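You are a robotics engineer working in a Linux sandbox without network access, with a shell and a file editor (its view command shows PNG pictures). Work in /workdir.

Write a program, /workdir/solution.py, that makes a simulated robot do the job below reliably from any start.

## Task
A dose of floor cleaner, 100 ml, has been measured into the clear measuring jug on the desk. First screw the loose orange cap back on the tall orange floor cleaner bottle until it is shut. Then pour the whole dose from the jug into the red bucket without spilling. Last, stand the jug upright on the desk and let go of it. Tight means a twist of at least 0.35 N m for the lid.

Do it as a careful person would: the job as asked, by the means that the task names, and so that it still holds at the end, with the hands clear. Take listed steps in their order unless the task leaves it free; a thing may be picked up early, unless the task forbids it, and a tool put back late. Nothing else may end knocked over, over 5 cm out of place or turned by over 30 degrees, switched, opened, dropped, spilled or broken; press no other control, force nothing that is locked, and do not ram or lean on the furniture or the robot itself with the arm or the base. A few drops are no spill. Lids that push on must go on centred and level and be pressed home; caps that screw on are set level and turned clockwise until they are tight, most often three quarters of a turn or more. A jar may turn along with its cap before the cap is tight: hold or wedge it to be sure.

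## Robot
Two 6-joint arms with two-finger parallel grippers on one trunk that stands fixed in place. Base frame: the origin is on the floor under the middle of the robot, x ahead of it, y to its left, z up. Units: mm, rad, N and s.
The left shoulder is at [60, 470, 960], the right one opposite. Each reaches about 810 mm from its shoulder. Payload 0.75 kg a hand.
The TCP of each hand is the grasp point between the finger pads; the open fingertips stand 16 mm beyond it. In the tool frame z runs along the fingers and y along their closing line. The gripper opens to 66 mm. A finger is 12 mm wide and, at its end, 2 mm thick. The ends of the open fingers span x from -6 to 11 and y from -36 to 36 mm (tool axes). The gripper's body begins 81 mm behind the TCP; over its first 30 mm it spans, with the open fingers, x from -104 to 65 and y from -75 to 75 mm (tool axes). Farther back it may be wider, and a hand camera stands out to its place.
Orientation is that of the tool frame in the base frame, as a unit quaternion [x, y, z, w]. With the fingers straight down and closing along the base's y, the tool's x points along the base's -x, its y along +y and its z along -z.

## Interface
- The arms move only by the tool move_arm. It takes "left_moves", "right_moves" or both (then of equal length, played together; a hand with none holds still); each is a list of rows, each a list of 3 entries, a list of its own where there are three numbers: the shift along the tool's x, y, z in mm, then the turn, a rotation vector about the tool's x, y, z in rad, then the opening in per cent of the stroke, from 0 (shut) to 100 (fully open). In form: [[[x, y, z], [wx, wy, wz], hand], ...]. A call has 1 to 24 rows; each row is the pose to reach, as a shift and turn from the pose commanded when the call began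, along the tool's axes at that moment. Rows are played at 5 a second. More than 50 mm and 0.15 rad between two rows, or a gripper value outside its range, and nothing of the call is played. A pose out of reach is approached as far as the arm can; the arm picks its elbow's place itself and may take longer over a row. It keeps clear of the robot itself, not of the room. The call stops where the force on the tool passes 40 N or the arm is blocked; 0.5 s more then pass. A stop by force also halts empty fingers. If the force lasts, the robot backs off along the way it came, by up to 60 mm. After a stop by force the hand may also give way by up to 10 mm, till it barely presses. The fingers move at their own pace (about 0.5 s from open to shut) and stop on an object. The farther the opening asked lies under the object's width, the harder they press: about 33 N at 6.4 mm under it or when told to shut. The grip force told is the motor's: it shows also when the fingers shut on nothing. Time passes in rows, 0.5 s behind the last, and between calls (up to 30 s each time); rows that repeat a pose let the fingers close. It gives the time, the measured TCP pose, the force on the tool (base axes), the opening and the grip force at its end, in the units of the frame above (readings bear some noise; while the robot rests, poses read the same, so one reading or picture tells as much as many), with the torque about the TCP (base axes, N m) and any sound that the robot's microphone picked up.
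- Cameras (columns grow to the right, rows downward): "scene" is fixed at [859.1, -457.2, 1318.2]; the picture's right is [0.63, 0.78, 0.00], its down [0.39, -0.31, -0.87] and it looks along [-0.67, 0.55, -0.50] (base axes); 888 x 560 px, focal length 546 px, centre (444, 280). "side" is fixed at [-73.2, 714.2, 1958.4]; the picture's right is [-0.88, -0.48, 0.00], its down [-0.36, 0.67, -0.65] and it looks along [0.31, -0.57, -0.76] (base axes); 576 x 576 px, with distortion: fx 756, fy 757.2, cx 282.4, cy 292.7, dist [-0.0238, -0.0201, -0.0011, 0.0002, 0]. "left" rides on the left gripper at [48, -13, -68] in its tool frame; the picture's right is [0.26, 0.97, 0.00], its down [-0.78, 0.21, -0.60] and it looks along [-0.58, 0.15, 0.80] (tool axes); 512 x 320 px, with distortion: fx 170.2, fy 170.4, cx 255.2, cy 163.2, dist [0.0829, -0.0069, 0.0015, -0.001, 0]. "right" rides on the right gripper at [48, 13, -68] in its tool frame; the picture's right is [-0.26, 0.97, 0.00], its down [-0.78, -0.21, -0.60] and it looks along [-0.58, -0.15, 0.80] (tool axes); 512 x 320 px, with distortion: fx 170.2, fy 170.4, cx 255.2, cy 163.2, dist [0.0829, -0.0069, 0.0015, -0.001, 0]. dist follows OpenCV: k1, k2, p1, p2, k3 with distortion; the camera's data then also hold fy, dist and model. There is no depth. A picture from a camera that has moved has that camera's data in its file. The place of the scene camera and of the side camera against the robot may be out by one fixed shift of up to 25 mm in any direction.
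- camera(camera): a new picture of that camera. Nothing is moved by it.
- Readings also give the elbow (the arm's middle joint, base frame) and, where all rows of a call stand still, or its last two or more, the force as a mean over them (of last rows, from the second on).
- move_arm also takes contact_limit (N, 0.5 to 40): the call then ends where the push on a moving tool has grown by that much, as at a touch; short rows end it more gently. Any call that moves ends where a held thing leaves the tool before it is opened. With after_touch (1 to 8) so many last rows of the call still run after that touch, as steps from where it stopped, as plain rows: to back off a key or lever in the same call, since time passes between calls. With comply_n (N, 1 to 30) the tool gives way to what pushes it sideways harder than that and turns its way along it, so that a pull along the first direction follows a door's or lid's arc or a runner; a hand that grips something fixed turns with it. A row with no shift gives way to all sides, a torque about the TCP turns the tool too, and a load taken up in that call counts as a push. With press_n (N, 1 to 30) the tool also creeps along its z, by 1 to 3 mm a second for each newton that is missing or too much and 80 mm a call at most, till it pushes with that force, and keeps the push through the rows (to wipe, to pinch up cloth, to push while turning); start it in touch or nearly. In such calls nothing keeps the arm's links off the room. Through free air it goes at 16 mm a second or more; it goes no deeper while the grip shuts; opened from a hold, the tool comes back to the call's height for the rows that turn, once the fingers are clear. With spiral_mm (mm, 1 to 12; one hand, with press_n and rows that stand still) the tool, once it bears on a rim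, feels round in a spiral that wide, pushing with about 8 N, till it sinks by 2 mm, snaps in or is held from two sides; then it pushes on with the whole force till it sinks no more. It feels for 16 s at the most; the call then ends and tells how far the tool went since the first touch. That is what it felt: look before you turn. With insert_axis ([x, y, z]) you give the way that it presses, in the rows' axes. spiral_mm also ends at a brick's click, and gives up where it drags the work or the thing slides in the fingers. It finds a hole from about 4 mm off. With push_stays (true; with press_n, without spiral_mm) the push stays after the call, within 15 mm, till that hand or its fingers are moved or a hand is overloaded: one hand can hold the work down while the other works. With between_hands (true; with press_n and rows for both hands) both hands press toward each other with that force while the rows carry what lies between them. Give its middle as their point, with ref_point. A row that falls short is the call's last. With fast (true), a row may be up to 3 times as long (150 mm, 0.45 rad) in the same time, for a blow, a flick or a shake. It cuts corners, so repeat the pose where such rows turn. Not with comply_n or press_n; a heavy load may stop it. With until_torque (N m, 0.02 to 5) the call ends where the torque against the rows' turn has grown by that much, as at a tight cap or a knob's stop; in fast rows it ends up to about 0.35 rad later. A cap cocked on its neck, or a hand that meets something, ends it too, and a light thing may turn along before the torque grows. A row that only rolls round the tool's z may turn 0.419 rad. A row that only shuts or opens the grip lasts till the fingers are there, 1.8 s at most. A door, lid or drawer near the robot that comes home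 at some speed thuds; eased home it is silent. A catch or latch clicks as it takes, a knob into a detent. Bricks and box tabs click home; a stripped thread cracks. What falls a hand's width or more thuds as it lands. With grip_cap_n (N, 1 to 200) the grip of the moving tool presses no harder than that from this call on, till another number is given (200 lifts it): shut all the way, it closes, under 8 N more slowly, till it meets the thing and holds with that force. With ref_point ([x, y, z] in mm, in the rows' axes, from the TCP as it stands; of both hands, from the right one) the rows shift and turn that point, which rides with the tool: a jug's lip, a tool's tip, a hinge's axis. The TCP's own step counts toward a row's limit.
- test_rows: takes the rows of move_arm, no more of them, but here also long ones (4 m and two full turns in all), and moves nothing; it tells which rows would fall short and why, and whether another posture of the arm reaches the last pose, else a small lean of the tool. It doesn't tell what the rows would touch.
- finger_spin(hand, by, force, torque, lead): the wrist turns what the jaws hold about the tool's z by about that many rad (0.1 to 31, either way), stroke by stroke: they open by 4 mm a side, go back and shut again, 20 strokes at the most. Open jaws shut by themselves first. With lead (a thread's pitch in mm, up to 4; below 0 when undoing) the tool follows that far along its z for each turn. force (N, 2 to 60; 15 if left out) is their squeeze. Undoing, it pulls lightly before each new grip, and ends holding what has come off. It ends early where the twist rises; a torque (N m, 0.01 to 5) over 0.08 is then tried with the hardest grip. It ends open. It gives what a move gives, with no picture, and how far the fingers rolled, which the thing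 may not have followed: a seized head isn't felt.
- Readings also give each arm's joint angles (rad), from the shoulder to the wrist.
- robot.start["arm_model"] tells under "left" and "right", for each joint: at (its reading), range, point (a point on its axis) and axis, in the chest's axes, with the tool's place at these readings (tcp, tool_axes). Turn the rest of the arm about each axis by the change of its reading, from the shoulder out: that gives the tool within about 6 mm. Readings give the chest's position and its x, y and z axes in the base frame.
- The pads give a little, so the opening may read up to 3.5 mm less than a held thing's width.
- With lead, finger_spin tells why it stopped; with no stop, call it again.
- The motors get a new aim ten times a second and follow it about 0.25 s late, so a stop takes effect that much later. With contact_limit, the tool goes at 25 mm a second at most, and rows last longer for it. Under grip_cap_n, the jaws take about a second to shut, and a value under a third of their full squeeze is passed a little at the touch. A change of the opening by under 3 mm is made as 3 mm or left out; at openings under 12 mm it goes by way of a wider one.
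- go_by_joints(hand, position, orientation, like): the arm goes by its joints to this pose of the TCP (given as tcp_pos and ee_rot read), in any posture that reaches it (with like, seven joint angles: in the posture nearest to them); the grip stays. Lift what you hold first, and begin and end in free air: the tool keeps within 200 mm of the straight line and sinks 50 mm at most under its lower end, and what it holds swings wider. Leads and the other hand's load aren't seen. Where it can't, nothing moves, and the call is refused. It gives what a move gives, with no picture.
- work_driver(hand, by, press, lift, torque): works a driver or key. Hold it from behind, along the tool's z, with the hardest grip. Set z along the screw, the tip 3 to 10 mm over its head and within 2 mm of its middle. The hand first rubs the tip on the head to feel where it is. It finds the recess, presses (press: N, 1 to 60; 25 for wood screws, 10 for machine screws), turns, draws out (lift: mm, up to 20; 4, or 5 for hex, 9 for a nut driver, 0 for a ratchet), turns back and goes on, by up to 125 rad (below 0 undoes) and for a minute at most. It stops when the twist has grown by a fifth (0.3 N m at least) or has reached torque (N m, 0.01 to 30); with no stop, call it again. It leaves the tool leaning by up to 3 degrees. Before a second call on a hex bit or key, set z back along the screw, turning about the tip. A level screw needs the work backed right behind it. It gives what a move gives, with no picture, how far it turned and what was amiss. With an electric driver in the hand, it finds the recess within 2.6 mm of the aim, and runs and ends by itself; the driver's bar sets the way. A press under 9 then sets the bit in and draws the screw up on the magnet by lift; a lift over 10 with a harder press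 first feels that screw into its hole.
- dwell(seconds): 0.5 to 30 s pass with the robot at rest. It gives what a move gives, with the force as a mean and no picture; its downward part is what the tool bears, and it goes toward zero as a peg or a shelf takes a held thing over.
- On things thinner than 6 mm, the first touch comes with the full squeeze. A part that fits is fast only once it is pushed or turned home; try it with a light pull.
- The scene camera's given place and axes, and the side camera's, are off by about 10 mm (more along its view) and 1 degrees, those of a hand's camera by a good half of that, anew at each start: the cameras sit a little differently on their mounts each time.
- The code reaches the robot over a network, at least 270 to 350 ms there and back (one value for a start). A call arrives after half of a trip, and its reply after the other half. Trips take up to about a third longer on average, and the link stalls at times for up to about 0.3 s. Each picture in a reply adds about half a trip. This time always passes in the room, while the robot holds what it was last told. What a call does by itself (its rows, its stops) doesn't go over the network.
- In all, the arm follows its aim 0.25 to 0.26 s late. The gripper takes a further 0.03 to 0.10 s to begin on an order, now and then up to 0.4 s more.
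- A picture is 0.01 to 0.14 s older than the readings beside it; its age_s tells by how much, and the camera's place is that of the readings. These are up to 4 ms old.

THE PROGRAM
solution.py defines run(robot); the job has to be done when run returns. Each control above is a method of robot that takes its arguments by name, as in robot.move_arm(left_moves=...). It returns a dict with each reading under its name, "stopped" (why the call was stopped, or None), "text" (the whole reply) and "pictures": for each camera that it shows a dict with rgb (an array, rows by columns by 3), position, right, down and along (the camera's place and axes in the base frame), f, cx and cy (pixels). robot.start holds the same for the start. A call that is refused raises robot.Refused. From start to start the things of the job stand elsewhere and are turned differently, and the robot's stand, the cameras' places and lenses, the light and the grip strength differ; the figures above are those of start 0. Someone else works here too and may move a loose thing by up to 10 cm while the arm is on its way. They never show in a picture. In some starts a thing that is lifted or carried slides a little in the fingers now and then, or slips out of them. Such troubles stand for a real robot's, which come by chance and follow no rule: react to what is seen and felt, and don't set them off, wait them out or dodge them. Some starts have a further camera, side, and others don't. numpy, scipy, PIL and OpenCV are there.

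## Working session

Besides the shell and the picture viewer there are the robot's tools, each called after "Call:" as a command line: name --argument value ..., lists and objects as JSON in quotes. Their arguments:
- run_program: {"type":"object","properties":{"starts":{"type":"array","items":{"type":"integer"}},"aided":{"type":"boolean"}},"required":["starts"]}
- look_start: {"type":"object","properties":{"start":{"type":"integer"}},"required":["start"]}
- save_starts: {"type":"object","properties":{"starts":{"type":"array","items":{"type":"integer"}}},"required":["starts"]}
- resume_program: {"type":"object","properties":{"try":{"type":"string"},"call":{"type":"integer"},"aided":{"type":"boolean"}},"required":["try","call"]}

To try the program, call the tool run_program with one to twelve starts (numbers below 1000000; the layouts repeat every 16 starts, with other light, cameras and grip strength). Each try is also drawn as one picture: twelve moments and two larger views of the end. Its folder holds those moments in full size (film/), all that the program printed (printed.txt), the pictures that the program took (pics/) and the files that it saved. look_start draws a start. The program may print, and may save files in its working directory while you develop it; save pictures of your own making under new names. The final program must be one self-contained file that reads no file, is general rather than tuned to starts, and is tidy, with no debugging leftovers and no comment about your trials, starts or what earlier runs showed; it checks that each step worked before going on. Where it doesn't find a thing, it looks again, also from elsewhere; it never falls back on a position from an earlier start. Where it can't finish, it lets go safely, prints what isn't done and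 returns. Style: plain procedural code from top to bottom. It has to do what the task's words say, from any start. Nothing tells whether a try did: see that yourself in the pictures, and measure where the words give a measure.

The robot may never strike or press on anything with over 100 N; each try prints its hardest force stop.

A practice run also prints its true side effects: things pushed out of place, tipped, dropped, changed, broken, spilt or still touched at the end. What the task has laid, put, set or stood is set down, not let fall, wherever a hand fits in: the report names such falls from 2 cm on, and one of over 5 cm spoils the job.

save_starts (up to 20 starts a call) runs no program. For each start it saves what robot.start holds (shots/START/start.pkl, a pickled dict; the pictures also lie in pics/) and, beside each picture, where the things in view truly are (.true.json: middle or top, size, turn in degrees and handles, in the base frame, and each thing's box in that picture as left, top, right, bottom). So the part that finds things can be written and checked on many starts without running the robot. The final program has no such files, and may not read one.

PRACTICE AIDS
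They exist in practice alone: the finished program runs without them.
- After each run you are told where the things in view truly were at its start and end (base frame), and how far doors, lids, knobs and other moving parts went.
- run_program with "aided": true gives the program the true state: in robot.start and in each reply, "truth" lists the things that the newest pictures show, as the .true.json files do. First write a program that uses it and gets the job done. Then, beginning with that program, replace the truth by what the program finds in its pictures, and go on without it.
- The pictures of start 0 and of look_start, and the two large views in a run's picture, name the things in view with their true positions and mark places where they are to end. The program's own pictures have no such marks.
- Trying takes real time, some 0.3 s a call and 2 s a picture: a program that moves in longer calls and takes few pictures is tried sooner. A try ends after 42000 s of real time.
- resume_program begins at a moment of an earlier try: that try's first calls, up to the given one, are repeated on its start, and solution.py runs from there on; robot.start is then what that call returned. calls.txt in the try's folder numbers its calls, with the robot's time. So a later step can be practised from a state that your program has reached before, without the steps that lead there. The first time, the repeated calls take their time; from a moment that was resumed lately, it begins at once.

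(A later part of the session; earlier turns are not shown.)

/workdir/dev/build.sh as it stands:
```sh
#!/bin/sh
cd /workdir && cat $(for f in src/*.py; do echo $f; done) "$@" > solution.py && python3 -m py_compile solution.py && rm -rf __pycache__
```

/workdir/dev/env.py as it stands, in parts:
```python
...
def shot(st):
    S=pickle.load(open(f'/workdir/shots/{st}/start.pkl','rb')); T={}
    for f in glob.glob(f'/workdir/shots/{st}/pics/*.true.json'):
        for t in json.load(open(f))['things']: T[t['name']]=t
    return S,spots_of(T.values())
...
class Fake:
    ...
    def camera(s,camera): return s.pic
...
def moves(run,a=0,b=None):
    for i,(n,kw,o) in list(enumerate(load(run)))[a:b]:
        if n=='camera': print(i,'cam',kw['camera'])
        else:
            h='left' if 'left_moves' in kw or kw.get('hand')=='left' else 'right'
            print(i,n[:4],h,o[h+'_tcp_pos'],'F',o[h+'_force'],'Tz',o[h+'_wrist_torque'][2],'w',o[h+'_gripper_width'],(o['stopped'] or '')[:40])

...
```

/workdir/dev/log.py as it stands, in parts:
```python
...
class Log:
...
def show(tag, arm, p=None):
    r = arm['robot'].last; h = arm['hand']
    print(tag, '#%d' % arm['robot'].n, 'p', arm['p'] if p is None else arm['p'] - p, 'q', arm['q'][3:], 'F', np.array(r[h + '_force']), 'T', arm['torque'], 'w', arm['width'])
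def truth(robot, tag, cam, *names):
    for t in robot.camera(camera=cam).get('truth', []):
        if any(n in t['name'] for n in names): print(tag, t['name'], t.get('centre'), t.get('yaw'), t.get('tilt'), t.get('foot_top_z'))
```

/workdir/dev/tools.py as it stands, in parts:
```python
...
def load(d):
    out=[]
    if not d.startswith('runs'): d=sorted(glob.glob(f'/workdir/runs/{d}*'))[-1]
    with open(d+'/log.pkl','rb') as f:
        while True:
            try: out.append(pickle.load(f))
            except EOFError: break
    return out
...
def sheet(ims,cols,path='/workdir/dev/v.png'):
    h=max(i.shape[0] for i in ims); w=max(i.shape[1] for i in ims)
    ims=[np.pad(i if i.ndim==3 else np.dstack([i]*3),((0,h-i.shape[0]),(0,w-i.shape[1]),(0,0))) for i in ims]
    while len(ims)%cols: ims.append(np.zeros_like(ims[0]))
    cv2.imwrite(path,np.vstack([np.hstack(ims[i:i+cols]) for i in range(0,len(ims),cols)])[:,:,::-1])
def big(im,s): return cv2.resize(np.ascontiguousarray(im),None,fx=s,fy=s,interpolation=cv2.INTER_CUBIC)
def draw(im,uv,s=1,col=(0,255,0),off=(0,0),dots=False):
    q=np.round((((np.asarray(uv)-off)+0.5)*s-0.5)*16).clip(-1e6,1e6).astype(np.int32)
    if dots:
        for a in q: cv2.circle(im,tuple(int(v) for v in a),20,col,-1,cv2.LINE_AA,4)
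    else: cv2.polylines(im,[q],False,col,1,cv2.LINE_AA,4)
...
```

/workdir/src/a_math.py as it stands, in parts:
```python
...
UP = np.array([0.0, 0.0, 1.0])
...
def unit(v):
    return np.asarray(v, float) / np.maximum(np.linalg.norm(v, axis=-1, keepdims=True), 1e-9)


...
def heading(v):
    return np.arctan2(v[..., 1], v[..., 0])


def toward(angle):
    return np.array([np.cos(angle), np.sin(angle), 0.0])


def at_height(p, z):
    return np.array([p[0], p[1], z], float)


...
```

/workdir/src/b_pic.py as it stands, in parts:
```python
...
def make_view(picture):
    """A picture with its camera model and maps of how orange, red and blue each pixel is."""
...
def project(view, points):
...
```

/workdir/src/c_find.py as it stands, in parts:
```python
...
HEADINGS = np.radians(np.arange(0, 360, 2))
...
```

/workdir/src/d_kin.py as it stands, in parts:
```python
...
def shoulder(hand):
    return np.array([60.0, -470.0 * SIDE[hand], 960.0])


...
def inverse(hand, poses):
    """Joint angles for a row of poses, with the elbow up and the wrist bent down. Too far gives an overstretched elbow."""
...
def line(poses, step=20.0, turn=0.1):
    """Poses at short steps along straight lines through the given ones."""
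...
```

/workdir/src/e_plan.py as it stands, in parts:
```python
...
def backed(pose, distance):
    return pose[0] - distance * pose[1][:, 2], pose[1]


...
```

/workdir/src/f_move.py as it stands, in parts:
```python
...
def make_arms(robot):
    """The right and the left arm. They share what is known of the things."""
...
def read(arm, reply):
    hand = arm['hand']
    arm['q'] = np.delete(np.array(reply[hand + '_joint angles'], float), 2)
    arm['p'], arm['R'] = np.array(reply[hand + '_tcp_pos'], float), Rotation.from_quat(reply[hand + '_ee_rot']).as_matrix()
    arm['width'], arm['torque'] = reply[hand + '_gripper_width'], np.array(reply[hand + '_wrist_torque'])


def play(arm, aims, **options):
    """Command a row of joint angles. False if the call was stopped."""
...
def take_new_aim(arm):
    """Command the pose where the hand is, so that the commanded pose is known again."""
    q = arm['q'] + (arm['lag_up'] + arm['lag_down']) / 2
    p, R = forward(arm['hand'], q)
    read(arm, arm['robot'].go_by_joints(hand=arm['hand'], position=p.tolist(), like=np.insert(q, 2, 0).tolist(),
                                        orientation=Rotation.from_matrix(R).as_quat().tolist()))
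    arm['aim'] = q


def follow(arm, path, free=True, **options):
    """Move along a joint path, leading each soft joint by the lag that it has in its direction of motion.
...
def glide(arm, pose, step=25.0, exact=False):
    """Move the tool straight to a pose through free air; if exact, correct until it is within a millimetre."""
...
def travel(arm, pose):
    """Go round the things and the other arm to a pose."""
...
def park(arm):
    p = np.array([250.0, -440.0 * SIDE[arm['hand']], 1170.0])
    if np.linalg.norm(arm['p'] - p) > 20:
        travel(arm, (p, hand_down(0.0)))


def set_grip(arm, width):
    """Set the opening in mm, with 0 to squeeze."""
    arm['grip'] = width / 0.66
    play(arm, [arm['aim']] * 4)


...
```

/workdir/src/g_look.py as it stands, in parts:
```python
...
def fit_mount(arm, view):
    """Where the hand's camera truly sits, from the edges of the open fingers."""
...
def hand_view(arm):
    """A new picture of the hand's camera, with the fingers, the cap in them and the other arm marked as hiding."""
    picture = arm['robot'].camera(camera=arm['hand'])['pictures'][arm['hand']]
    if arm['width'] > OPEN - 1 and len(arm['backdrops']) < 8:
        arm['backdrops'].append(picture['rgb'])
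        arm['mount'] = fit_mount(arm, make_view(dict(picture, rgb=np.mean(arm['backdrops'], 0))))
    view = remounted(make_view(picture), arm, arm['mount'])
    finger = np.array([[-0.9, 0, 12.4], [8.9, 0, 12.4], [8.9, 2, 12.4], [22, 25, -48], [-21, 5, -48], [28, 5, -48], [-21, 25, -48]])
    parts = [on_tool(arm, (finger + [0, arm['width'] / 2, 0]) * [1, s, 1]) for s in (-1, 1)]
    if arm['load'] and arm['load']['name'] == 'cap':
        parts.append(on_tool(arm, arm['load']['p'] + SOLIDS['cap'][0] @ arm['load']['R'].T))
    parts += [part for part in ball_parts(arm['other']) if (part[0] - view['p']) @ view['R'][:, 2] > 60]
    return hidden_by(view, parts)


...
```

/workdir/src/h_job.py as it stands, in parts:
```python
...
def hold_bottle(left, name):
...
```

```bash
cd /workdir; cat > /tmp/a.py <<'E'
exec(open('/workdir/dev/env.py').read())
for r in ('015_start0','019_start1','019_start2','019_start3','019_start4'):
    L=load('runs/'+r); last=None
    for i,(n,kw,o) in enumerate(L):
        if n=='camera':
            for t in o.get('truth') or []:
                if t['name']=='lid' and t['centre'][2]>800 and kw['camera']=='right':
                    R=Rotation.from_quat(last['right_ee_rot']).as_matrix()
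                    print('    lid in tool',(np.array(t['centre'])-last['right_tcp_pos'])@R, 'lean',np.arccos(-R[2,2]).round(2))
            continue
        if last and 'right_grip_force' in o and o['right_grip_force']>5 and last['right_grip_force']<5 and i<100: print(r,i,'w',o['right_gripper_width'],'gf',o['right_grip_force'],o['right_tcp_pos'])
        if 'right_grip_force' in o: last=o
E
python3 /tmp/a.py
```

```text
015_start0 15 w 37.7 gf 33.0 [317.6, -227.9, 757.6]
    lid in tool [ 3.84  2.51 15.06] lean 0.01
    lid in tool [ 2.67  3.17 16.17] lean 0.06
    lid in tool [ 2.75  2.72 15.65] lean 0.07
019_start1 19 w 37.8 gf 33.6 [320.5, -179.8, 754.7]
    lid in tool [-3.01 -0.21 12.75] lean 0.2
019_start1 51 w 37.8 gf 33.0 [357.6, -82.4, 981.7]
    lid in tool [-17.69 -54.89 149.25] lean 0.37
    lid in tool [ -6.01  -3.04 102.92] lean 0.01
    lid in tool [-1.34  2.05 57.86] lean 0.02
019_start2 20 w 32.1 gf 21.9 [456.8, -56.0, 969.0]
019_start2 61 w 38.9 gf 21.5 [362.7, -128.9, 748.9]
    lid in tool [5.05 4.2  9.34] lean 0.38
019_start2 87 w 0.0 gf 15.8 [410.5, -63.0, 997.5]
019_start4 19 w 33.0 gf 27.4 [485.7, -88.3, 976.4]
019_start4 46 w 38.1 gf 27.3 [368.7, -126.3, 758.2]
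019_start4 88 w 32.6 gf 26.3 [481.5, -99.6, 973.9]
```

```bash
cd /workdir
cat > dev/e15.py <<'E'
def steps(robot, arm, n, size, tag):
    out = []
    for k in range(n):
        a, b = inverse(arm['hand'], [(arm['p'], arm['R']), (arm['p'] - size * UP, arm['R'])])
        p = arm['p']; play(arm, [arm['aim'] + b - a])
        out.append(np.r_[arm['p'] - p, robot.last[arm['hand'] + '_force']])
        if len(out) > 2 and max(-o[2] for o in out[-3:]) < 0.4 * size: break
    print(tag, arm['p']); print(np.array(out).T.round(1))
def run(robot):
    robot = Log(robot)
    right, left = make_arms(robot)
    R = right['R'].copy(); p = right['p'].copy()
    right['grip'] = 100.0
    take_new_aim(right)
    glide(right, (p + 25 * UP, R), step=5)
    glide(right, (p + 8 * UP - 2 * R[:, 0], R), step=2)
    steps(robot, right, 14, 1.5, 'desk')
    set_grip(right, 0); show('grip', right)
    truth(robot, 'held', 'right', 'lid')
    glide(right, backed((right['p'], right['R']), 90))
    truth(robot, 'held', 'right', 'lid'); show('up', right)
    glide(right, (np.array([370, -160, 1050.]), R))
    robot.camera(camera='right')
E
dev/build.sh dev/log.py dev/e15.py
```

```text
(no output)
```

Call:
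resume_program --try "019_start2" --call 60 --aided true

```text
start 2: the program ran to its end; ended at 142 s after 19 calls; force stops 0; side effects: floor cleaner/cap is still touched; picture: runs/025_start2/film.png
truly, at the start (base frame, mm): cleaner bottle middle [465.0, -48.0, 854.0], turned 180.0 degrees; measuring jug middle [429.0, 66.0, 802.0], turned 4.0 degrees; bucket middle [450.0, 290.0, 862.0], turned -90.0 degrees; office desk top [450.0, 130.0, 730.0], turned -90.0 degrees; bucket handle middle [326.0, 290.0, 968.0], turned to 93.0 degrees (shut 93.0, open -93.0); keyboard mail key middle [478.0, -476.0, 746.0], slid to -0.0 (shut 0.0, open 2.0)
truly, at the end (base frame, mm): cleaner bottle middle [411.0, -54.0, 854.0], turned 170.0 degrees; measuring jug middle [429.0, 66.0, 802.0], turned 4.0 degrees; bucket middle [450.0, 290.0, 862.0], turned -90.0 degrees; office desk top [450.0, 130.0, 730.0], turned -90.0 degrees; lid middle [370.0, -151.0, 1053.0], turned -92.0 degrees; bucket handle middle [326.0, 290.0, 968.0], turned to 93.0 degrees (shut 93.0, open -93.0); printer scan key middle [657.0, -12.0, 922.0], slid to -0.0 (shut 0.0, open 2.0); printer copy key middle [657.0, 24.0, 922.0], slid to -0.0 (shut 0.0, open 2.0); keyboard space key middle [488.0, -320.0, 746.0], slid to -0.0 (shut 0.0, open 2.0); keyboard z key middle [515.0, -313.0, 746.0], slid to -0.0 (shut 0.0, open 2.0); keyboard a key middle [534.0, -310.0, 746.0], slid to -0.0 (shut 0.0, open 2.0); keyboard x key middle [514.0, -332.0, 746.0], slid to -0.0 (shut 0.0, open 2.0); printer power key middle [657.0, 60.0, 922.0], slid to -0.0 (shut 0.0, open 2.0); keyboard s key middle [533.0, -329.0, 746.0], slid to -0.0 (shut 0.0, open 2.0); keyboard q key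 middle [554.0, -308.0, 746.0], slid to -0.0 (shut 0.0, open 2.0); keyboard c key middle [512.0, -351.0, 746.0], slid to -0.0 (shut 0.0, open 2.0)
truly, parts that move: bucket handle turns from 93 (shut) to -93 (open) degrees: 93 at the start, 93 to 93 on the way, 93 at the end; keyboard mail key slides from 0 (shut) to 2 (open) mm: -0 at the start, -0 to -0 on the way, -0 at the end; printer scan key slides from 0 (shut) to 2 (open) mm: -0 at the start, -0 to -0 on the way, -0 at the end; printer copy key slides from 0 (shut) to 2 (open) mm: -0 at the start, -0 to -0 on the way, -0 at the end; printer power key slides from 0 (shut) to 2 (open) mm: -0 at the start, -0 to -0 on the way, -0 at the end; keyboard space key slides from 0 (shut) to 2 (open) mm: -0 at the start, -0 to -0 on the way, -0 at the end; keyboard z key slides from 0 (shut) to 2 (open) mm: -0 at the start, -0 to -0 on the way, -0 at the end; keyboard x key slides from 0 (shut) to 2 (open) mm: -0 at the start, -0 to -0 on the way, -0 at the end
desk [ 363.2 -132.8  743.3]
[[-0.1  0.  -0.2  0.5 -0.4 -0.4 -0.2  0.3  0.1  0.7]
 [ 0.1 -0.1 -0.1  0.2 -0.5 -0.4 -0.1  0.2  0.1  0.1]
 [-1.5 -1.4 -1.9 -0.3 -2.1 -2.3 -1.5  0.   0.   0.1]
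 [-0.7 -0.3  0.   3.   1.2 -1.1 -4.2 -4.8 -7.5 -7.1]
 [ 0.   0.4  0.5  2.5  1.2 -1.1 -3.7 -5.8 -8.3 -7.9]
 [ 5.2  6.9  5.4  4.7  5.1  5.8  8.7 11.4 15.3 17. ]]
grip #14 p [ 357.7 -130.   743.6] q [0.74 0.35 1.84] F [-14.9 -10.5  22.6] T [-0.02 -0.51  0.28] w 49.0
held lid [367.0, -129.0, 742.0] -90.0 0 [730.0, 754.0]
held lid [354.0, -161.0, 825.0] -90.0 1 [813.0, 838.0]
up #17 p [ 349.8 -165.2  826. ] q [0.54 0.5  2.01] F [10.  10.3 -8.7] T [ 0.17 -0.38 -0.2 ] w 38.9
```

```bash
cd /workdir
cat > dev/e15.py <<'E'
def sink(arm, size):
    a, b = inverse(arm['hand'], [(arm['p'], arm['R']), (arm['p'] - size * UP, arm['R'])])
    z = arm['p'][2]; play(arm, [arm['aim'] + b - a]); return z - arm['p'][2]
def steps(robot, arm, n, size, tag):
    out = []
    for k in range(n):
        out.append(sink(arm, size))
        if len(out) > 2 and max(out[-2:]) < 0.3 * size: break
    print(tag, arm['p'], np.array(out).round(1))
def tr(robot, name, cam='left'):
    return [t for t in robot.camera(camera=cam)['truth'] if t['name'].endswith(name)][0]
def run(robot):
    robot = Log(robot)
    right, left = make_arms(robot)
    right['grip'] = 0.0; take_new_aim(right)
    things = right['things']; right['memory'].update(votes=np.zeros(len(HEADINGS)))
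    things.update(bottle=np.array([411, -54, 2.97]), bucket=np.array([450, 290, 0.]), jug=np.array([414, 65, 3.21]))
    park(right)
    hold_bottle(left, 'bottle')
    R = Rotation.from_matrix(np.column_stack([np.cross([.69, .72, -.02], [-.3, .26, -.92]), [.69, .72, -.02], [-.3, .26, -.92]])).as_matrix()
    travel(right, (np.array([413., -66, 1020]), R))
    glide(right, (np.array([413., -66, 1005]), R), step=3)
    lid, bottle = tr(robot, 'lid', 'right'), tr(robot, 'bottle')
    print(lid['centre'], lid['tilt'], bottle['centre'], bottle['tilt'], right['p'])
    p0 = right['p'] + np.r_[np.subtract(bottle['centre'], lid['centre'])[:2], 978 + 12.5 - lid['centre'][2]]
    print('p0', p0)
    out = toward(heading(p0 - shoulder('right')))
    for radial in (0, 2, -2, 4, -4):
        goal = p0 + radial * out - 5 * np.cross(UP, out)
        glide(right, (goal + 16 * UP, R), step=5)
        glide(right, (goal + 7 * UP, R), step=2)
        steps(robot, right, 10, 1.5, 'radial %d' % radial)
        lid = tr(robot, 'lid'); print('   ', lid['centre'], lid['tilt'])
        P = []
        for k in range(10):
            play(right, [right['aim'] + [0.003, 0, 0, 0, 0, 0]]); d = right['p'] - p0
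            P.append([d @ out, d @ np.cross(UP, out), d[2]])
            if d[2] < P[0][2] - 1.5: break
        print(np.array(P).T.round(1))
        steps(robot, right, 3, 1.5, '   then')
        lid = tr(robot, 'lid'); print('   ', lid['centre'], lid['tilt'])
        if lid['tilt'] > 9: break
        glide(right, (at_height(right['p'], p0[2] + 12), R), step=3)
E
dev/build.sh dev/log.py dev/e15.py
```

```text
(no output)
```

Call:
resume_program --try "025_start2" --call 19 --aided true

```text
start 2: the program crashed; ended at 38 s after 2 calls; force stops 0; side effects: none; picture: runs/026_start2/film.png
truly, at the start (base frame, mm): cleaner bottle middle [465.0, -48.0, 854.0], turned 180.0 degrees; measuring jug middle [429.0, 66.0, 802.0], turned 4.0 degrees; bucket middle [450.0, 290.0, 862.0], turned -90.0 degrees; office desk top [450.0, 130.0, 730.0], turned -90.0 degrees; bucket handle middle [326.0, 290.0, 968.0], turned to 93.0 degrees (shut 93.0, open -93.0); keyboard mail key middle [478.0, -476.0, 746.0], slid to -0.0 (shut 0.0, open 2.0)
truly, at the end (base frame, mm): cleaner bottle middle [473.0, -82.0, 854.0], turned 173.0 degrees; measuring jug middle [429.0, 66.0, 802.0], turned 4.0 degrees; bucket middle [450.0, 290.0, 862.0], turned -90.0 degrees; office desk top [450.0, 130.0, 730.0], turned -90.0 degrees; printer scan key middle [657.0, -12.0, 922.0], slid to -0.0 (shut 0.0, open 2.0); printer copy key middle [657.0, 24.0, 922.0], slid to -0.0 (shut 0.0, open 2.0); bucket handle middle [326.0, 290.0, 968.0], turned to 93.0 degrees (shut 93.0, open -93.0); printer power key middle [657.0, 60.0, 922.0], slid to -0.0 (shut 0.0, open 2.0); lid middle [370.0, -130.0, 742.0], turned -90.0 degrees; ink hatch middle [746.0, 15.0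, 936.0], turned to -0.0 degrees (shut 0.0, open 95.0); keyboard z key middle [515.0, -313.0, 746.0], slid to -0.0 (shut 0.0, open 2.0); keyboard space key middle [488.0, -320.0, 746.0], slid to -0.0 (shut 0.0, open 2.0); keyboard a key middle [534.0, -310.0, 746.0], slid to -0.0 (shut 0.0, open 2.0); keyboard q key middle [554.0, -308.0, 746.0], slid to -0.0 (shut 0.0, open 2.0); keyboard x key middle [514.0, -332.0, 746.0], slid to -0.0 (shut 0.0, open 2.0); keyboard s key middle [533.0, -329.0, 746.0], slid to -0.0 (shut 0.0, open 2.0)
truly, parts that move: bucket handle turns from 93 (shut) to -93 (open) degrees: 93 at the start, 93 to 93 on the way, 93 at the end; keyboard mail key slides from 0 (shut) to 2 (open) mm: -0 at the start, -0 to -0 on the way, -0 at the end; printer scan key slides from 0 (shut) to 2 (open) mm: -0 at the start, -0 to -0 on the way, -0 at the end; printer copy key slides from 0 (shut) to 2 (open) mm: -0 at the start, -0 to -0 on the way, -0 at the end; printer power key slides from 0 (shut) to 2 (open) mm: -0 at the start, -0 to -0 on the way, -0 at the end; keyboard space key slides from 0 (shut) to 2 (open) mm: -0 at the start, -0 to -0 on the way, -0 at the end; keyboard z key slides from 0 (shut) to 2 (open) mm: -0 at the start, -0 to -0 on the way, -0 at the end; keyboard x key slides from 0 (shut) to 2 (open) mm: -0 at the start, -0 to -0 on the way, -0 at the end
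  ! 2 ['stopped in row 5 (right hand): the held thing left the tool; the comma']
Traceback (most recent call last):
  File "solution.py", line 1238, in run
    park(right)
    ~~~~^^^^^^^
  File "solution.py", line 778, in park
    travel(arm, (p, hand_down(0.0)))
    ~~~~~~^^^^^^^^^^^^^^^^^^^^^^^^^^
  File "solution.py", line 772, in travel
    move(arm, path[1:])
    ~~~~^^^^^^^^^^^^^^^
  File "solution.py", line 758, in move
    raise Failed(f"the {arm['hand']} arm was stopped on its way")
<run_path>.Failed: the right arm was stopped on its way
```

```bash
cd /workdir; tail -3 runs/025_start2/calls.txt | cut -c1-150
```

```text
77 138.2 s camera
78 141.2 s move_arm
79 141.5 s camera
```

Call:
resume_program --try "025_start2" --call 79 --aided true

```text
start 2: the program ran to its end; ended at 304 s after 129 calls; force stops 0; side effects: floor cleaner is still touched; floor cleaner/cap is still touched; picture: runs/027_start2/film.png
truly, at the start (base frame, mm): cleaner bottle middle [465.0, -48.0, 854.0], turned 180.0 degrees; measuring jug middle [429.0, 66.0, 802.0], turned 4.0 degrees; bucket middle [450.0, 290.0, 862.0], turned -90.0 degrees; office desk top [450.0, 130.0, 730.0], turned -90.0 degrees; bucket handle middle [326.0, 290.0, 968.0], turned to 93.0 degrees (shut 93.0, open -93.0); keyboard mail key middle [478.0, -476.0, 746.0], slid to -0.0 (shut 0.0, open 2.0)
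truly, at the end (base frame, mm): cleaner bottle middle [412.0, -54.0, 854.0], turned 169.0 degrees; measuring jug middle [429.0, 66.0, 802.0], turned 4.0 degrees; bucket middle [450.0, 290.0, 862.0], turned -90.0 degrees; office desk top [450.0, 130.0, 730.0], turned -90.0 degrees; lid middle [415.0, -57.0, 984.0], turned -28.0 degrees; printer scan key middle [657.0, -12.0, 922.0], slid to -0.0 (shut 0.0, open 2.0); printer copy key middle [657.0, 24.0, 922.0], slid to -0.0 (shut 0.0, open 2.0); printer power key middle [657.0, 60.0, 922.0], slid to -0.0 (shut 0.0, open 2.0); keyboard space key middle [488.0, -320.0, 746.0], slid to -0.0 (shut 0.0, open 2.0); ink hatch middle [746.0, 15.0, 936.0], turned to -0.0 degrees (shut 0.0, open 95.0); keyboard z key middle [515.0, -313.0, 746.0], slid to -0.0 (shut 0.0, open 2.0); keyboard a key middle [534.0, -310.0, 746.0], slid to -0.0 (shut 0.0, open 2.0); bucket handle middle [326.0, 290.0, 968.0], turned to 93.0 degrees (shut 93.0, open -93.0); keyboard q key middle [554.0, -308.0, 746.0], slid to -0.0 (shut 0.0, open 2.0); printer output flap middle [636.0, 185.0, 814.0], turned to 0.0 degrees (shut 0.0, open 90.0); keyboard x key middle [514.0, -332.0, 746.0], slid to -0.0 (shut 0.0, open 2.0)
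truly, parts that move: bucket handle turns from 93 (shut) to -93 (open) degrees: 93 at the start, 93 to 93 on the way, 93 at the end; keyboard mail key slides from 0 (shut) to 2 (open) mm: -0 at the start, -0 to -0 on the way, -0 at the end; keyboard space key slides from 0 (shut) to 2 (open) mm: -0 at the start, -0 to -0 on the way, -0 at the end; keyboard z key slides from 0 (shut) to 2 (open) mm: -0 at the start, -0 to -0 on the way, -0 at the end; keyboard a key slides from 0 (shut) to 2 (open) mm: -0 at the start, -0 to -0 on the way, -0 at the end; keyboard x key slides from 0 (shut) to 2 (open) mm: -0 at the start, -0 to -0 on the way, -0 at the end; keyboard q key slides from 0 (shut) to 2 (open) mm: -0 at the start, -0 to -0 on the way, -0 at the end; keyboard s key slides from 0 (shut) to 2 (open) mm: -0 at the start, -0 to -0 on the way, -0 at the end
[407.0, -54.0, 995.0] 2 [412.0, -53.0, 854.0] 0 [412.  -64.3 996.7]
p0 [417.  -63.3 992.2]
radial 0 [421.7 -66.3 991.8] [2.1 0.1 0.1]
    [417.0, -56.0, 990.0] 1
[[ 0.8  0.9  0.6  0.8  0.6 -0.5 -0.6 -0.2 -0.2 -0.3]
 [-5.5 -5.4 -5.2 -3.6 -0.7  1.4  1.9  3.3  5.   6.1]
 [-0.4 -0.5 -0.5 -0.4 -0.4  1.   1.1  0.4  0.4  0.3]]
   then [410.7 -57.8 992.2] [-0.1  0.3  0.1]
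    [405.0, -48.0, 990.0] 0
radial 2 [421.7 -65.9 992.2] [ 1.   1.1  0.  -0.1]
    [417.0, -56.0, 990.0] 1
[[ 1.1  1.2  1.4  1.2  1.2  1.1  1.2  0.7  0.9  0.6]
 [-5.2 -4.1 -2.6 -0.6  1.1  2.3  3.9  4.8  6.1  8.6]
 [ 0.2  0.1  0.   0.2  0.2  0.2  0.8 -0.3 -0.1  0.3]]
   then [410.2 -56.1 992.1] [0.4 0.  0. ]
    [405.0, -46.0, 990.0] 0
radial -2 [419.4 -69.6 991.9] [1.1 2.3 1.3 1.8 1.1 0.1 0. ]
    [414.0, -59.0, 990.0] 0
[[-3.4 -3.6 -3.5 -3.5 -3.7 -3.2 -3.  -2.5 -3.1 -3.1]
 [-5.9 -5.9 -3.9 -2.3 -0.2  1.1  3.1  4.3  4.9  5.2]
 [-0.3 -0.3 -0.3 -0.1 -0.1  1.   2.2  4.8  6.4  6.6]]
   then [410.4 -61.2 995.9] [1.1 0.1 1.7]
    [405.0, -51.0, 994.0] 1
radial 4 [423.6 -63.5 993.5] [0.3 0.  0. ]
    [418.0, -53.0, 992.0] 1
[[ 4.2  4.3  4.2  4.2  4.2  4.1  4.1  4.2  4.2  4.1]
 [-5.1 -5.  -5.  -5.  -5.  -4.9 -4.9 -4.7 -4.6 -4.5]
 [ 1.3  1.2  1.2  1.2  1.3  1.3  1.3  1.4  1.5  1.5]]
   then [422.9 -63.4 993.9] [-0.1  0.  -0.1]
    [418.0, -53.0, 992.0] 1
radial -4 [420.3 -67.8 991.1] [0.4 0.  0.5 0.1 0.5 0.1 0.3]
    [416.0, -58.0, 990.0] 3
[[-1.1 -1.  -1.3 -1.4]
 [-5.5 -5.4 -5.3 -4.8]
 [-1.2 -1.5 -2.6 -2.8]]
   then [418.2 -65.5 985.3] [2.1 2.  0. ]
    [415.0, -57.0, 984.0] 22
```

```bash
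cd /workdir
cat > /tmp/a.py <<'E'
exec(open('/workdir/dev/env.py').read())
moves('runs/027_start2',12,22)
E
python3 /tmp/a.py
cat > dev/e15.py <<'E'
def tr(robot, name, cam='left'):
    return [t for t in robot.camera(camera=cam)['truth'] if t['name'].endswith(name)][0]
def run(robot):
    robot = Log(robot)
    right, left = make_arms(robot)
    right['grip'] = 0.0; R = right['R'].copy()
    read(right, robot.move_arm(right_moves=[[[0,0,-6],[0,0,0],0],[[0,0,-15],[0,0,0],0]]))
    take_new_aim(right)
    p0 = np.array([417, -63.3, 992.2]); x = unit(at_height(R[:, 0], 0)); y = np.cross(UP, x)
    for dx, dy in ((0, 3), (0, -3), (3, 0), (-3, 0), (2, 2), (-2, -2), (0, 0)):
        goal = p0 + dx * x + dy * y
        glide(right, (goal + 30 * UP, R), step=5)
        glide(right, (goal + 12 * UP, R), step=3)
        d = right['p'] - p0
        r = robot.move_arm(right_moves=[[[0, 0, 0], [0, 0, 0], 0]] * 5, press_n=4, spiral_mm=6, insert_axis=(-UP @ R).tolist())
        read(right, r); right['aim'] = right['q']
        lid = tr(robot, 'lid'); e = right['p'] - p0
        print(np.array([d @ x, d @ y, d[2]]), '->', np.array([e @ x, e @ y, e[2]]), lid['centre'], lid['tilt'], r['t'], (r['stopped'] or r['text'][-100:])[-60:])
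        follow(right, inverse('right', line([(right['p'], right['R']), (at_height(right['p'], p0[2] + 20), R)], 3))[1:], free=False)
        if lid['tilt'] > 9: break
E
dev/build.sh dev/log.py dev/e15.py
```

```text
12 move left [382.9, -55.7, 944.0] F [-5.8, 14.5, 5.0] Tz 0.4 w 66.0 
13 move left [382.8, -55.5, 942.0] F [0.9, -3.2, 4.2] Tz 0.16 w 66.0 
14 move left [383.0, -53.8, 940.8] F [1.3, -0.4, 4.8] Tz -0.4 w 66.0 
15 move left [382.4, -54.6, 939.1] F [-0.8, -1.1, 5.0] Tz 0.3 w 66.0 
16 move left [392.8, -58.3, 937.6] F [-6.4, 15.1, 5.8] Tz 0.4 w 66.0 
17 move left [393.2, -59.5, 938.3] F [-6.3, 15.2, 6.0] Tz 0.16 w 42.9 
18 move right [420.4, -173.8, 1096.5] F [-19.8, -14.0, -12.3] Tz 0.13 w 38.9 
19 move right [413.2, -66.2, 1016.7] F [-23.0, -21.2, -9.4] Tz 0.17 w 38.9 
20 move right [412.0, -64.3, 996.7] F [18.1, 15.2, 8.0] Tz 0.15 w 38.9 
21 cam right
```

Call:
resume_program --try "027_start2" --call 99 --aided true

```text
start 2: the program ran to its end; ended at 207 s after 7 calls; force stops 0; side effects: floor cleaner is still touched; floor cleaner/cap is still touched; picture: runs/028_start2/film.png
truly, at the start (base frame, mm): cleaner bottle middle [465.0, -48.0, 854.0], turned 180.0 degrees; measuring jug middle [429.0, 66.0, 802.0], turned 4.0 degrees; bucket middle [450.0, 290.0, 862.0], turned -90.0 degrees; office desk top [450.0, 130.0, 730.0], turned -90.0 degrees; bucket handle middle [326.0, 290.0, 968.0], turned to 93.0 degrees (shut 93.0, open -93.0); keyboard mail key middle [478.0, -476.0, 746.0], slid to -0.0 (shut 0.0, open 2.0)
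truly, at the end (base frame, mm): cleaner bottle middle [413.0, -53.0, 854.0], turned 169.0 degrees; measuring jug middle [429.0, 66.0, 802.0], turned 4.0 degrees; bucket middle [450.0, 290.0, 862.0], turned -90.0 degrees; office desk top [450.0, 130.0, 730.0], turned -90.0 degrees; lid middle [410.0, -49.0, 1025.0], turned -36.0 degrees; printer scan key middle [657.0, -12.0, 922.0], slid to -0.0 (shut 0.0, open 2.0); printer copy key middle [657.0, 24.0, 922.0], slid to -0.0 (shut 0.0, open 2.0); printer power key middle [657.0, 60.0, 922.0], slid to -0.0 (shut 0.0, open 2.0); keyboard space key middle [488.0, -320.0, 746.0], slid to -0.0 (shut 0.0, open 2.0); keyboard z key middle [515.0, -313.0, 746.0], slid to -0.0 (shut 0.0, open 2.0); keyboard a key middle [534.0, -310.0, 746.0], slid to -0.0 (shut 0.0, open 2.0); ink hatch middle [746.0, 15.0, 936.0], turned to -0.0 degrees (shut 0.0, open 95.0); bucket handle middle [326.0, 290.0, 968.0], turned to 93.0 degrees (shut 93.0, open -93.0); printer output flap middle [636.0, 185.0, 814.0], turned to 0.0 degrees (shut 0.0, open 90.0); keyboard q key middle [554.0, -308.0, 746.0], slid to -0.0 (shut 0.0, open 2.0); keyboard x key middle [514.0, -332.0, 746.0], slid to -0.0 (shut 0.0, open 2.0)
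truly, parts that move: bucket handle turns from 93 (shut) to -93 (open) degrees: 93 at the start, 93 to 93 on the way, 93 at the end; keyboard mail key slides from 0 (shut) to 2 (open) mm: -0 at the start, -0 to -0 on the way, -0 at the end; printer scan key slides from 0 (shut) to 2 (open) mm: -0 at the start, -0 to -0 on the way, -0 at the end; printer copy key slides from 0 (shut) to 2 (open) mm: -0 at the start, -0 to -0 on the way, -0 at the end; keyboard space key slides from 0 (shut) to 2 (open) mm: -0 at the start, -0 to -0 on the way, -0 at the end; keyboard z key slides from 0 (shut) to 2 (open) mm: -0 at the start, -0 to -0 on the way, -0 at the end; keyboard a key slides from 0 (shut) to 2 (open) mm: -0 at the start, -0 to -0 on the way, -0 at the end; keyboard x key slides from 0 (shut) to 2 (open) mm: -0 at the start, -0 to -0 on the way, -0 at the end
  ! 5 ['the right tool went since the first touch: [3.8, 3.6, -7.6]', 'stopped in row 5 (right hand): it sank and bears again, or is held fro']
[-0.27  2.69  3.7 ] -> [ 0.77 -2.62 -7.5 ] [412.0, -50.0, 984.0] 19 203.3 d from two sides; the commanded pose is now the measured one
```

```bash
cd /workdir
python3 dev/rep.py runs/019_start2 9 14 2; python3 - <<'E'
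exec(open('/workdir/dev/env.py').read())
M=load('runs/019_start2')
for i in (13,19,20,21):
    o=M[i][2]; R=Rotation.from_quat(o['right_ee_rot']).as_matrix(); print(i,o['right_tcp_pos'],R[:,0],R[:,1],R[:,2],o['right_joint angles'])
E
```

```text
9 right fix [-8.94  0.01  0.02] bottle[ -9. -10.] jug[ -9. -16.] | missing ['bucket', 'cap']
14 right fix [-6.24  0.01  0.02] bottle[-8. -9.] jug[ -7. -16.] | missing ['bucket', 'cap']
Trouble in screwing the cap on: the right arm was stopped on its way.
end: past
13 [449.2, -60.2, 1018.3] [-0.94 -0.25 -0.21] [-0.25  0.97 -0.02] [ 0.21  0.04 -0.98] [0.857, 0.696, 0.0, 0.667, -0.131, 1.613, 0.581]
19 [456.7, -55.9, 969.0] [-0.94 -0.26 -0.21] [-0.26  0.97 -0.02] [ 0.2   0.03 -0.98] [0.852, 0.712, 0.0, 0.805, -0.131, 1.463, 0.592]
20 [456.8, -56.0, 969.0] [-0.94 -0.26 -0.21] [-0.26  0.97 -0.02] [ 0.2   0.04 -0.98] [0.852, 0.712, 0.0, 0.805, -0.129, 1.463, 0.59]
21 [455.8, -58.6, 974.6] [-0.95 -0.26 -0.19] [-0.26  0.97 -0.02] [ 0.19  0.03 -0.98] [0.848, 0.721, 0.0, 0.768, -0.124, 1.508, 0.585]
```

View /workdir/dev/v.png

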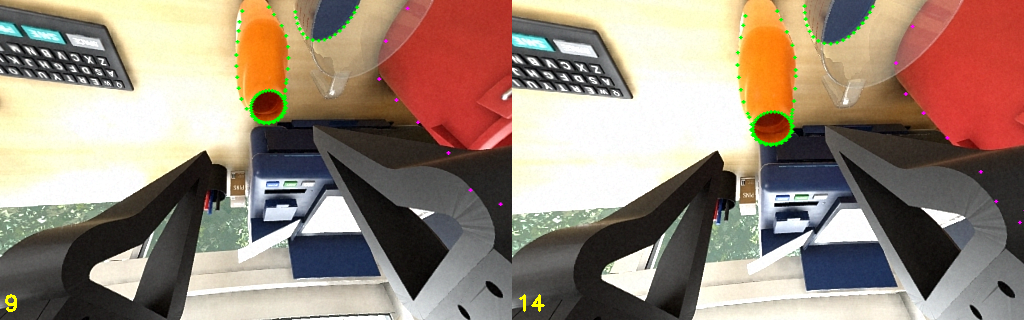

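```bash
cd /workdir && python3 dev/rep.py runs/019_start4 50 62 2; python3 - <<'E'
exec(open('/workdir/dev/env.py').read())
M=load('runs/019_start4')
I=[i for i,(n,kw,o) in enumerate(M) if n=='camera' and kw['camera']=='left']; print(I)
i=I[0]; moves('runs/019_start4',i-3,i+2)
o=M[i][2]; c=o['pictures']['left']; print(c['position'],c['along'],c['right'],c.get('age_s'),c['f'],c['cx'],c['cy']); print(M[i-1][2]['left_joint angles'],M[i-1][2]['left_ee_rot'])
v=make_view(c); im=big(c['rgb'],2)
for t in o['truth']:
    uv=project(v,np.array([t['centre']])); draw(im,uv,2,(0,255,0),dots=True); 
    if 'keyboard' not in t['name']: cv2.putText(im,t['name'][-9:],tuple((uv[0]*2).astype(int)),0,.5,(0,255,0),1); print(t['name'],t['centre'],t.get('box'),uv)
sheet([im],1)
E
```

```text
52 left fix [ 2.13 -0.03  0.04] bottle[-41. -26.] | missing ['bucket', 'jug']
Trouble in screwing the cap on: the bottle is not where it was.
end: past
[52, 118, 183, 227]
49 move right [246.0, -436.1, 1171.8] F [2.1, 2.1, -7.7] Tz 0.03 w 38.1 
50 move left [505.7, 255.4, 1174.9] F [-9.2, 8.8, -4.0] Tz 0.41 w 65.9 
51 move left [411.2, -75.6, 941.4] F [-4.5, 8.2, 5.3] Tz 0.08 w 65.9 
52 cam left
53 move left [411.7, -75.4, 940.9] F [-3.8, 5.4, 5.4] Tz 0.11 w 65.9 
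[361.9 -32.1 993. ] [ 0.58 -0.51 -0.63] [-0.47 -0.85  0.25] 0.041 170.2 255.2 163.2
[1.189, 0.738, 0.0, 1.508, -2.192, 0.859, -0.695] [0.705, -0.191, 0.66, 0.176]
cleaner bottle [481.0, -97.0, 854.0] None [[222.76 175.77]]
measuring jug [395.0, 90.0, 802.0] None [[-199.93  538.04]]
bucket [450.0, 290.0, 862.0] None [[-325.29  308.96]]Traceback (most recent call last):
  File "<stdin>", line 8, in <module>
KeyError: 'centre'
```

View /workdir/dev/v.png

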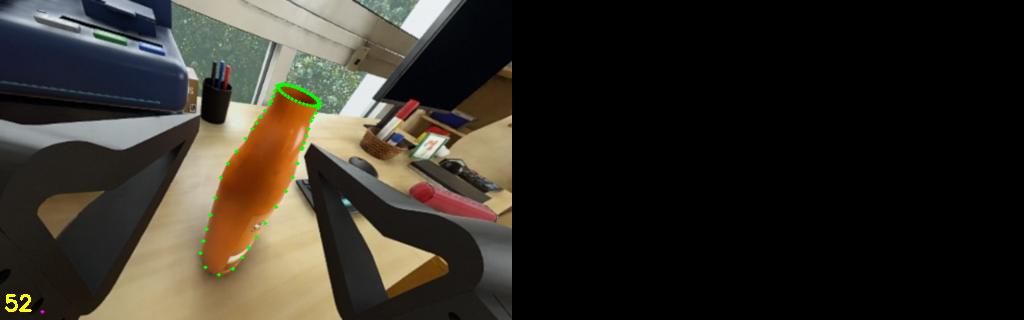

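```bash
cd /workdir && python3 - <<'E'
exec(open('/workdir/dev/env.py').read())
M=load('runs/019_start4')
for i in (52,118):
    o=M[i][2]; c=o['pictures']['left']; v=make_view(c)
    print([(t['name'][8:],t.get('centre') or t.get('middle'),project(v,np.array([t.get('centre') or t.get('middle')]))[0].round(0).tolist()) for t in o['truth'] if 'printer' in t['name'] and (t.get('centre') or t.get('middle'))])
print([t for t in o['truth'] if 'printer' in t['name']][:1])
for r in ('019_start1','019_start2','019_start4','018_start0','018_start2'):
    L=load('runs/'+r)
    for i,(n,kw,o) in enumerate(L):
        if n=='camera' and kw['camera']=='left':
            q=[x for x in L[:i] if x[0]!='camera'][-1][2]
            print(r,i,q['left_joint angles'],q['left_tcp_pos']); break
E
python3 - <<'E'
exec(open('/workdir/dev/env.py').read())
for st in (0,1,2,4):
    S,T=shot(st); a=make_arms(type('R',(),{'start':S})())
    print(st,[fit_mount(x,make_view(S['pictures'][x['hand']])).round(3) for x in a])
E
```

```text
[('scan key', [657.0, -12.0, 922.0], [100.0, 39.0]), ('copy key', [657.0, 24.0, 922.0], [48.0, 28.0]), ('power key', [657.0, 60.0, 922.0], [-19.0, 14.0]), ('output flap', [636.0, 185.0, 814.0], [-207.0, 143.0])]
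[('scan key', [657.0, -12.0, 922.0], [19.0, 28.0]), ('copy key', [657.0, 24.0, 922.0], [-67.0, 13.0]), ('power key', [657.0, 60.0, 922.0], [-181.0, -2.0]), ('output flap', [636.0, 185.0, 814.0], [-341.0, 210.0])]
[{'name': 'printer scan key', 'centre': [657.0, -12.0, 922.0], 'handles': [[657.0, -12.0, 925.0]], 'moves': 'slides', 'axis': [0.0, 0.0, -1.0], 'now': -0.0, 'shut_open': [0.0, 2.0]}]
019_start1 26 [1.428, 0.597, 0.0, 1.792, -2.091, 1.065, 2.52] [289.4, -54.8, 944.1]
019_start2 67 [1.34, 0.728, 0.0, 1.628, -2.009, 1.169, -0.702] [351.5, -43.5, 932.6]
019_start4 52 [1.189, 0.738, 0.0, 1.508, -2.192, 0.859, -0.695] [411.2, -75.6, 941.4]
018_start0 5 [1.026, -0.033, 0.0, 1.487, -0.012, 1.318, 0.007] [280.0, 112.2, 1110.5]
018_start2 4 [0.873, 0.009, 0.0, 1.415, -0.009, 1.401, 0.005] [332.0, 148.4, 1113.4]
0 [array([-0.24, -5.4 ,  1.09,  0.01, -0.  ,  0.01]), array([ 2.88, -0.84,  6.45,  0.01,  0.  , -0.  ])]
1 [array([-3.3 ,  2.36, -0.33, -0.01, -0.  , -0.01]), array([-9.9 ,  4.14,  1.46, -0.  , -0.01, -0.  ])]
2 [array([  9.68,  -2.11, -11.75,  -0.01,   0.  ,  -0.01]), array([-5.89, -1.13, -0.52,  0.01, -0.  , -0.01])]
4 [array([-0.17, -1.1 , -7.37, -0.01,  0.  ,  0.  ]), array([-0.78, -1.3 ,  4.45,  0.01, -0.  ,  0.  ])]
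```

```bash
cd /workdir && cp -r src dev/src_ctx4 && python3 - <<'E'
exec(open('/workdir/dev/env.py').read())
M=load('runs/019_start1')
moves('runs/019_start1',96,104); print([l for l in M[101][2]['text'].split('\n') if 'reach' in l]); print(M[99][2]['left_joint angles'],M[100][2]['left_joint angles'],M[101][2]['left_joint angles'],len(M[101][1]['left_moves']))
M=load('runs/019_start4'); print([l for l in M[244][2]['text'].split('\n') if 'reach' in l]); print(M[243][2].get('right_joint angles'),M[244][2]['right_joint angles']); moves('runs/019_start4',17,28)
E
```

```text
96 move right [359.8, -74.9, 1047.6] F [-16.4, -21.9, -13.4] Tz -0.03 w 65.7 
97 go_b right [359.8, -74.8, 1047.7] F [2.8, 3.3, 1.7] Tz 0.04 w 65.7 
98 move left [358.4, -83.2, 941.8] F [-1.1, 0.9, 1.0] Tz 0.21 w 65.9 
99 move left [294.3, -41.9, 934.6] F [3.8, -15.5, -9.9] Tz -0.36 w 65.9 
100 move left [403.3, 363.5, 1168.3] F [0.7, -1.4, -7.9] Tz -0.35 w 65.9 
101 move left [164.3, 475.5, 1230.2] F [3.3, 1.6, -7.6] Tz 0.17 w 65.9 
102 go_b left [164.2, 475.4, 1230.1] F [-0.5, 0.8, 9.1] Tz -0.16 w 65.9 
103 move right [256.8, -432.0, 1174.0] F [9.6, 2.0, 9.5] Tz 0.08 w 65.7 
["left hand out of reach, approached as far as the arm can: row 21 (row 21: the arm can't take that pose from this posture; short by 4.0 mm and 0.017 rad)"]
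[1.424, 0.625, 0.0, 1.815, -2.096, 1.14, 2.529] [0.806, -0.169, 0.0, 1.738, -1.058, 1.539, 1.388] [-0.435, -0.892, 0.0, 1.67, 0.209, 1.925, -0.148] 24
["right hand out of reach, approached as far as the arm can: row 10 (row 10: the arm can't take that pose from this posture; short by 14.0 mm and 0.087 rad)"]
[0.737, -0.721, 0.0, 1.871, -0.36, 0.99, -1.309] [0.672, -0.965, 0.0, 1.787, -0.337, 1.403, -0.614]
17 move right [481.8, -89.8, 986.4] F [9.0, 8.4, -2.5] Tz -0.05 w 65.9 
18 move right [485.5, -88.6, 977.2] F [2.1, 1.7, 5.1] Tz -0.05 w 65.9 
19 move right [485.7, -88.3, 976.4] F [-7.0, -6.3, -0.5] Tz -0.02 w 33.0 
20 move right [484.4, -90.1, 978.6] F [-21.0, -18.6, -12.6] Tz 0.02 w 32.6 
21 move right [473.1, -107.1, 981.4] F [24.3, 21.4, -0.4] Tz 0.01 w 32.6 
22 move right [473.7, -107.2, 988.7] F [16.5, 14.9, -5.0] Tz -0.04 w 32.6 
23 move right [476.1, -106.4, 989.9] F [-7.6, -5.7, -4.8] Tz -0.04 w 32.6 
24 move right [475.9, -107.5, 989.5] F [-16.0, -13.0, -9.0] Tz 0.03 w 32.6 
25 move right [473.4, -106.7, 989.1] F [23.8, 19.7, -2.6] Tz -0.03 w 32.6 
26 move right [474.5, -106.5, 986.1] F [23.7, 20.6, -0.9] Tz 0.0 w 32.6 
27 move right [474.2, -107.0, 981.9] F [0.8, 0.4, -0.4] Tz 0.03 w 32.6 
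```

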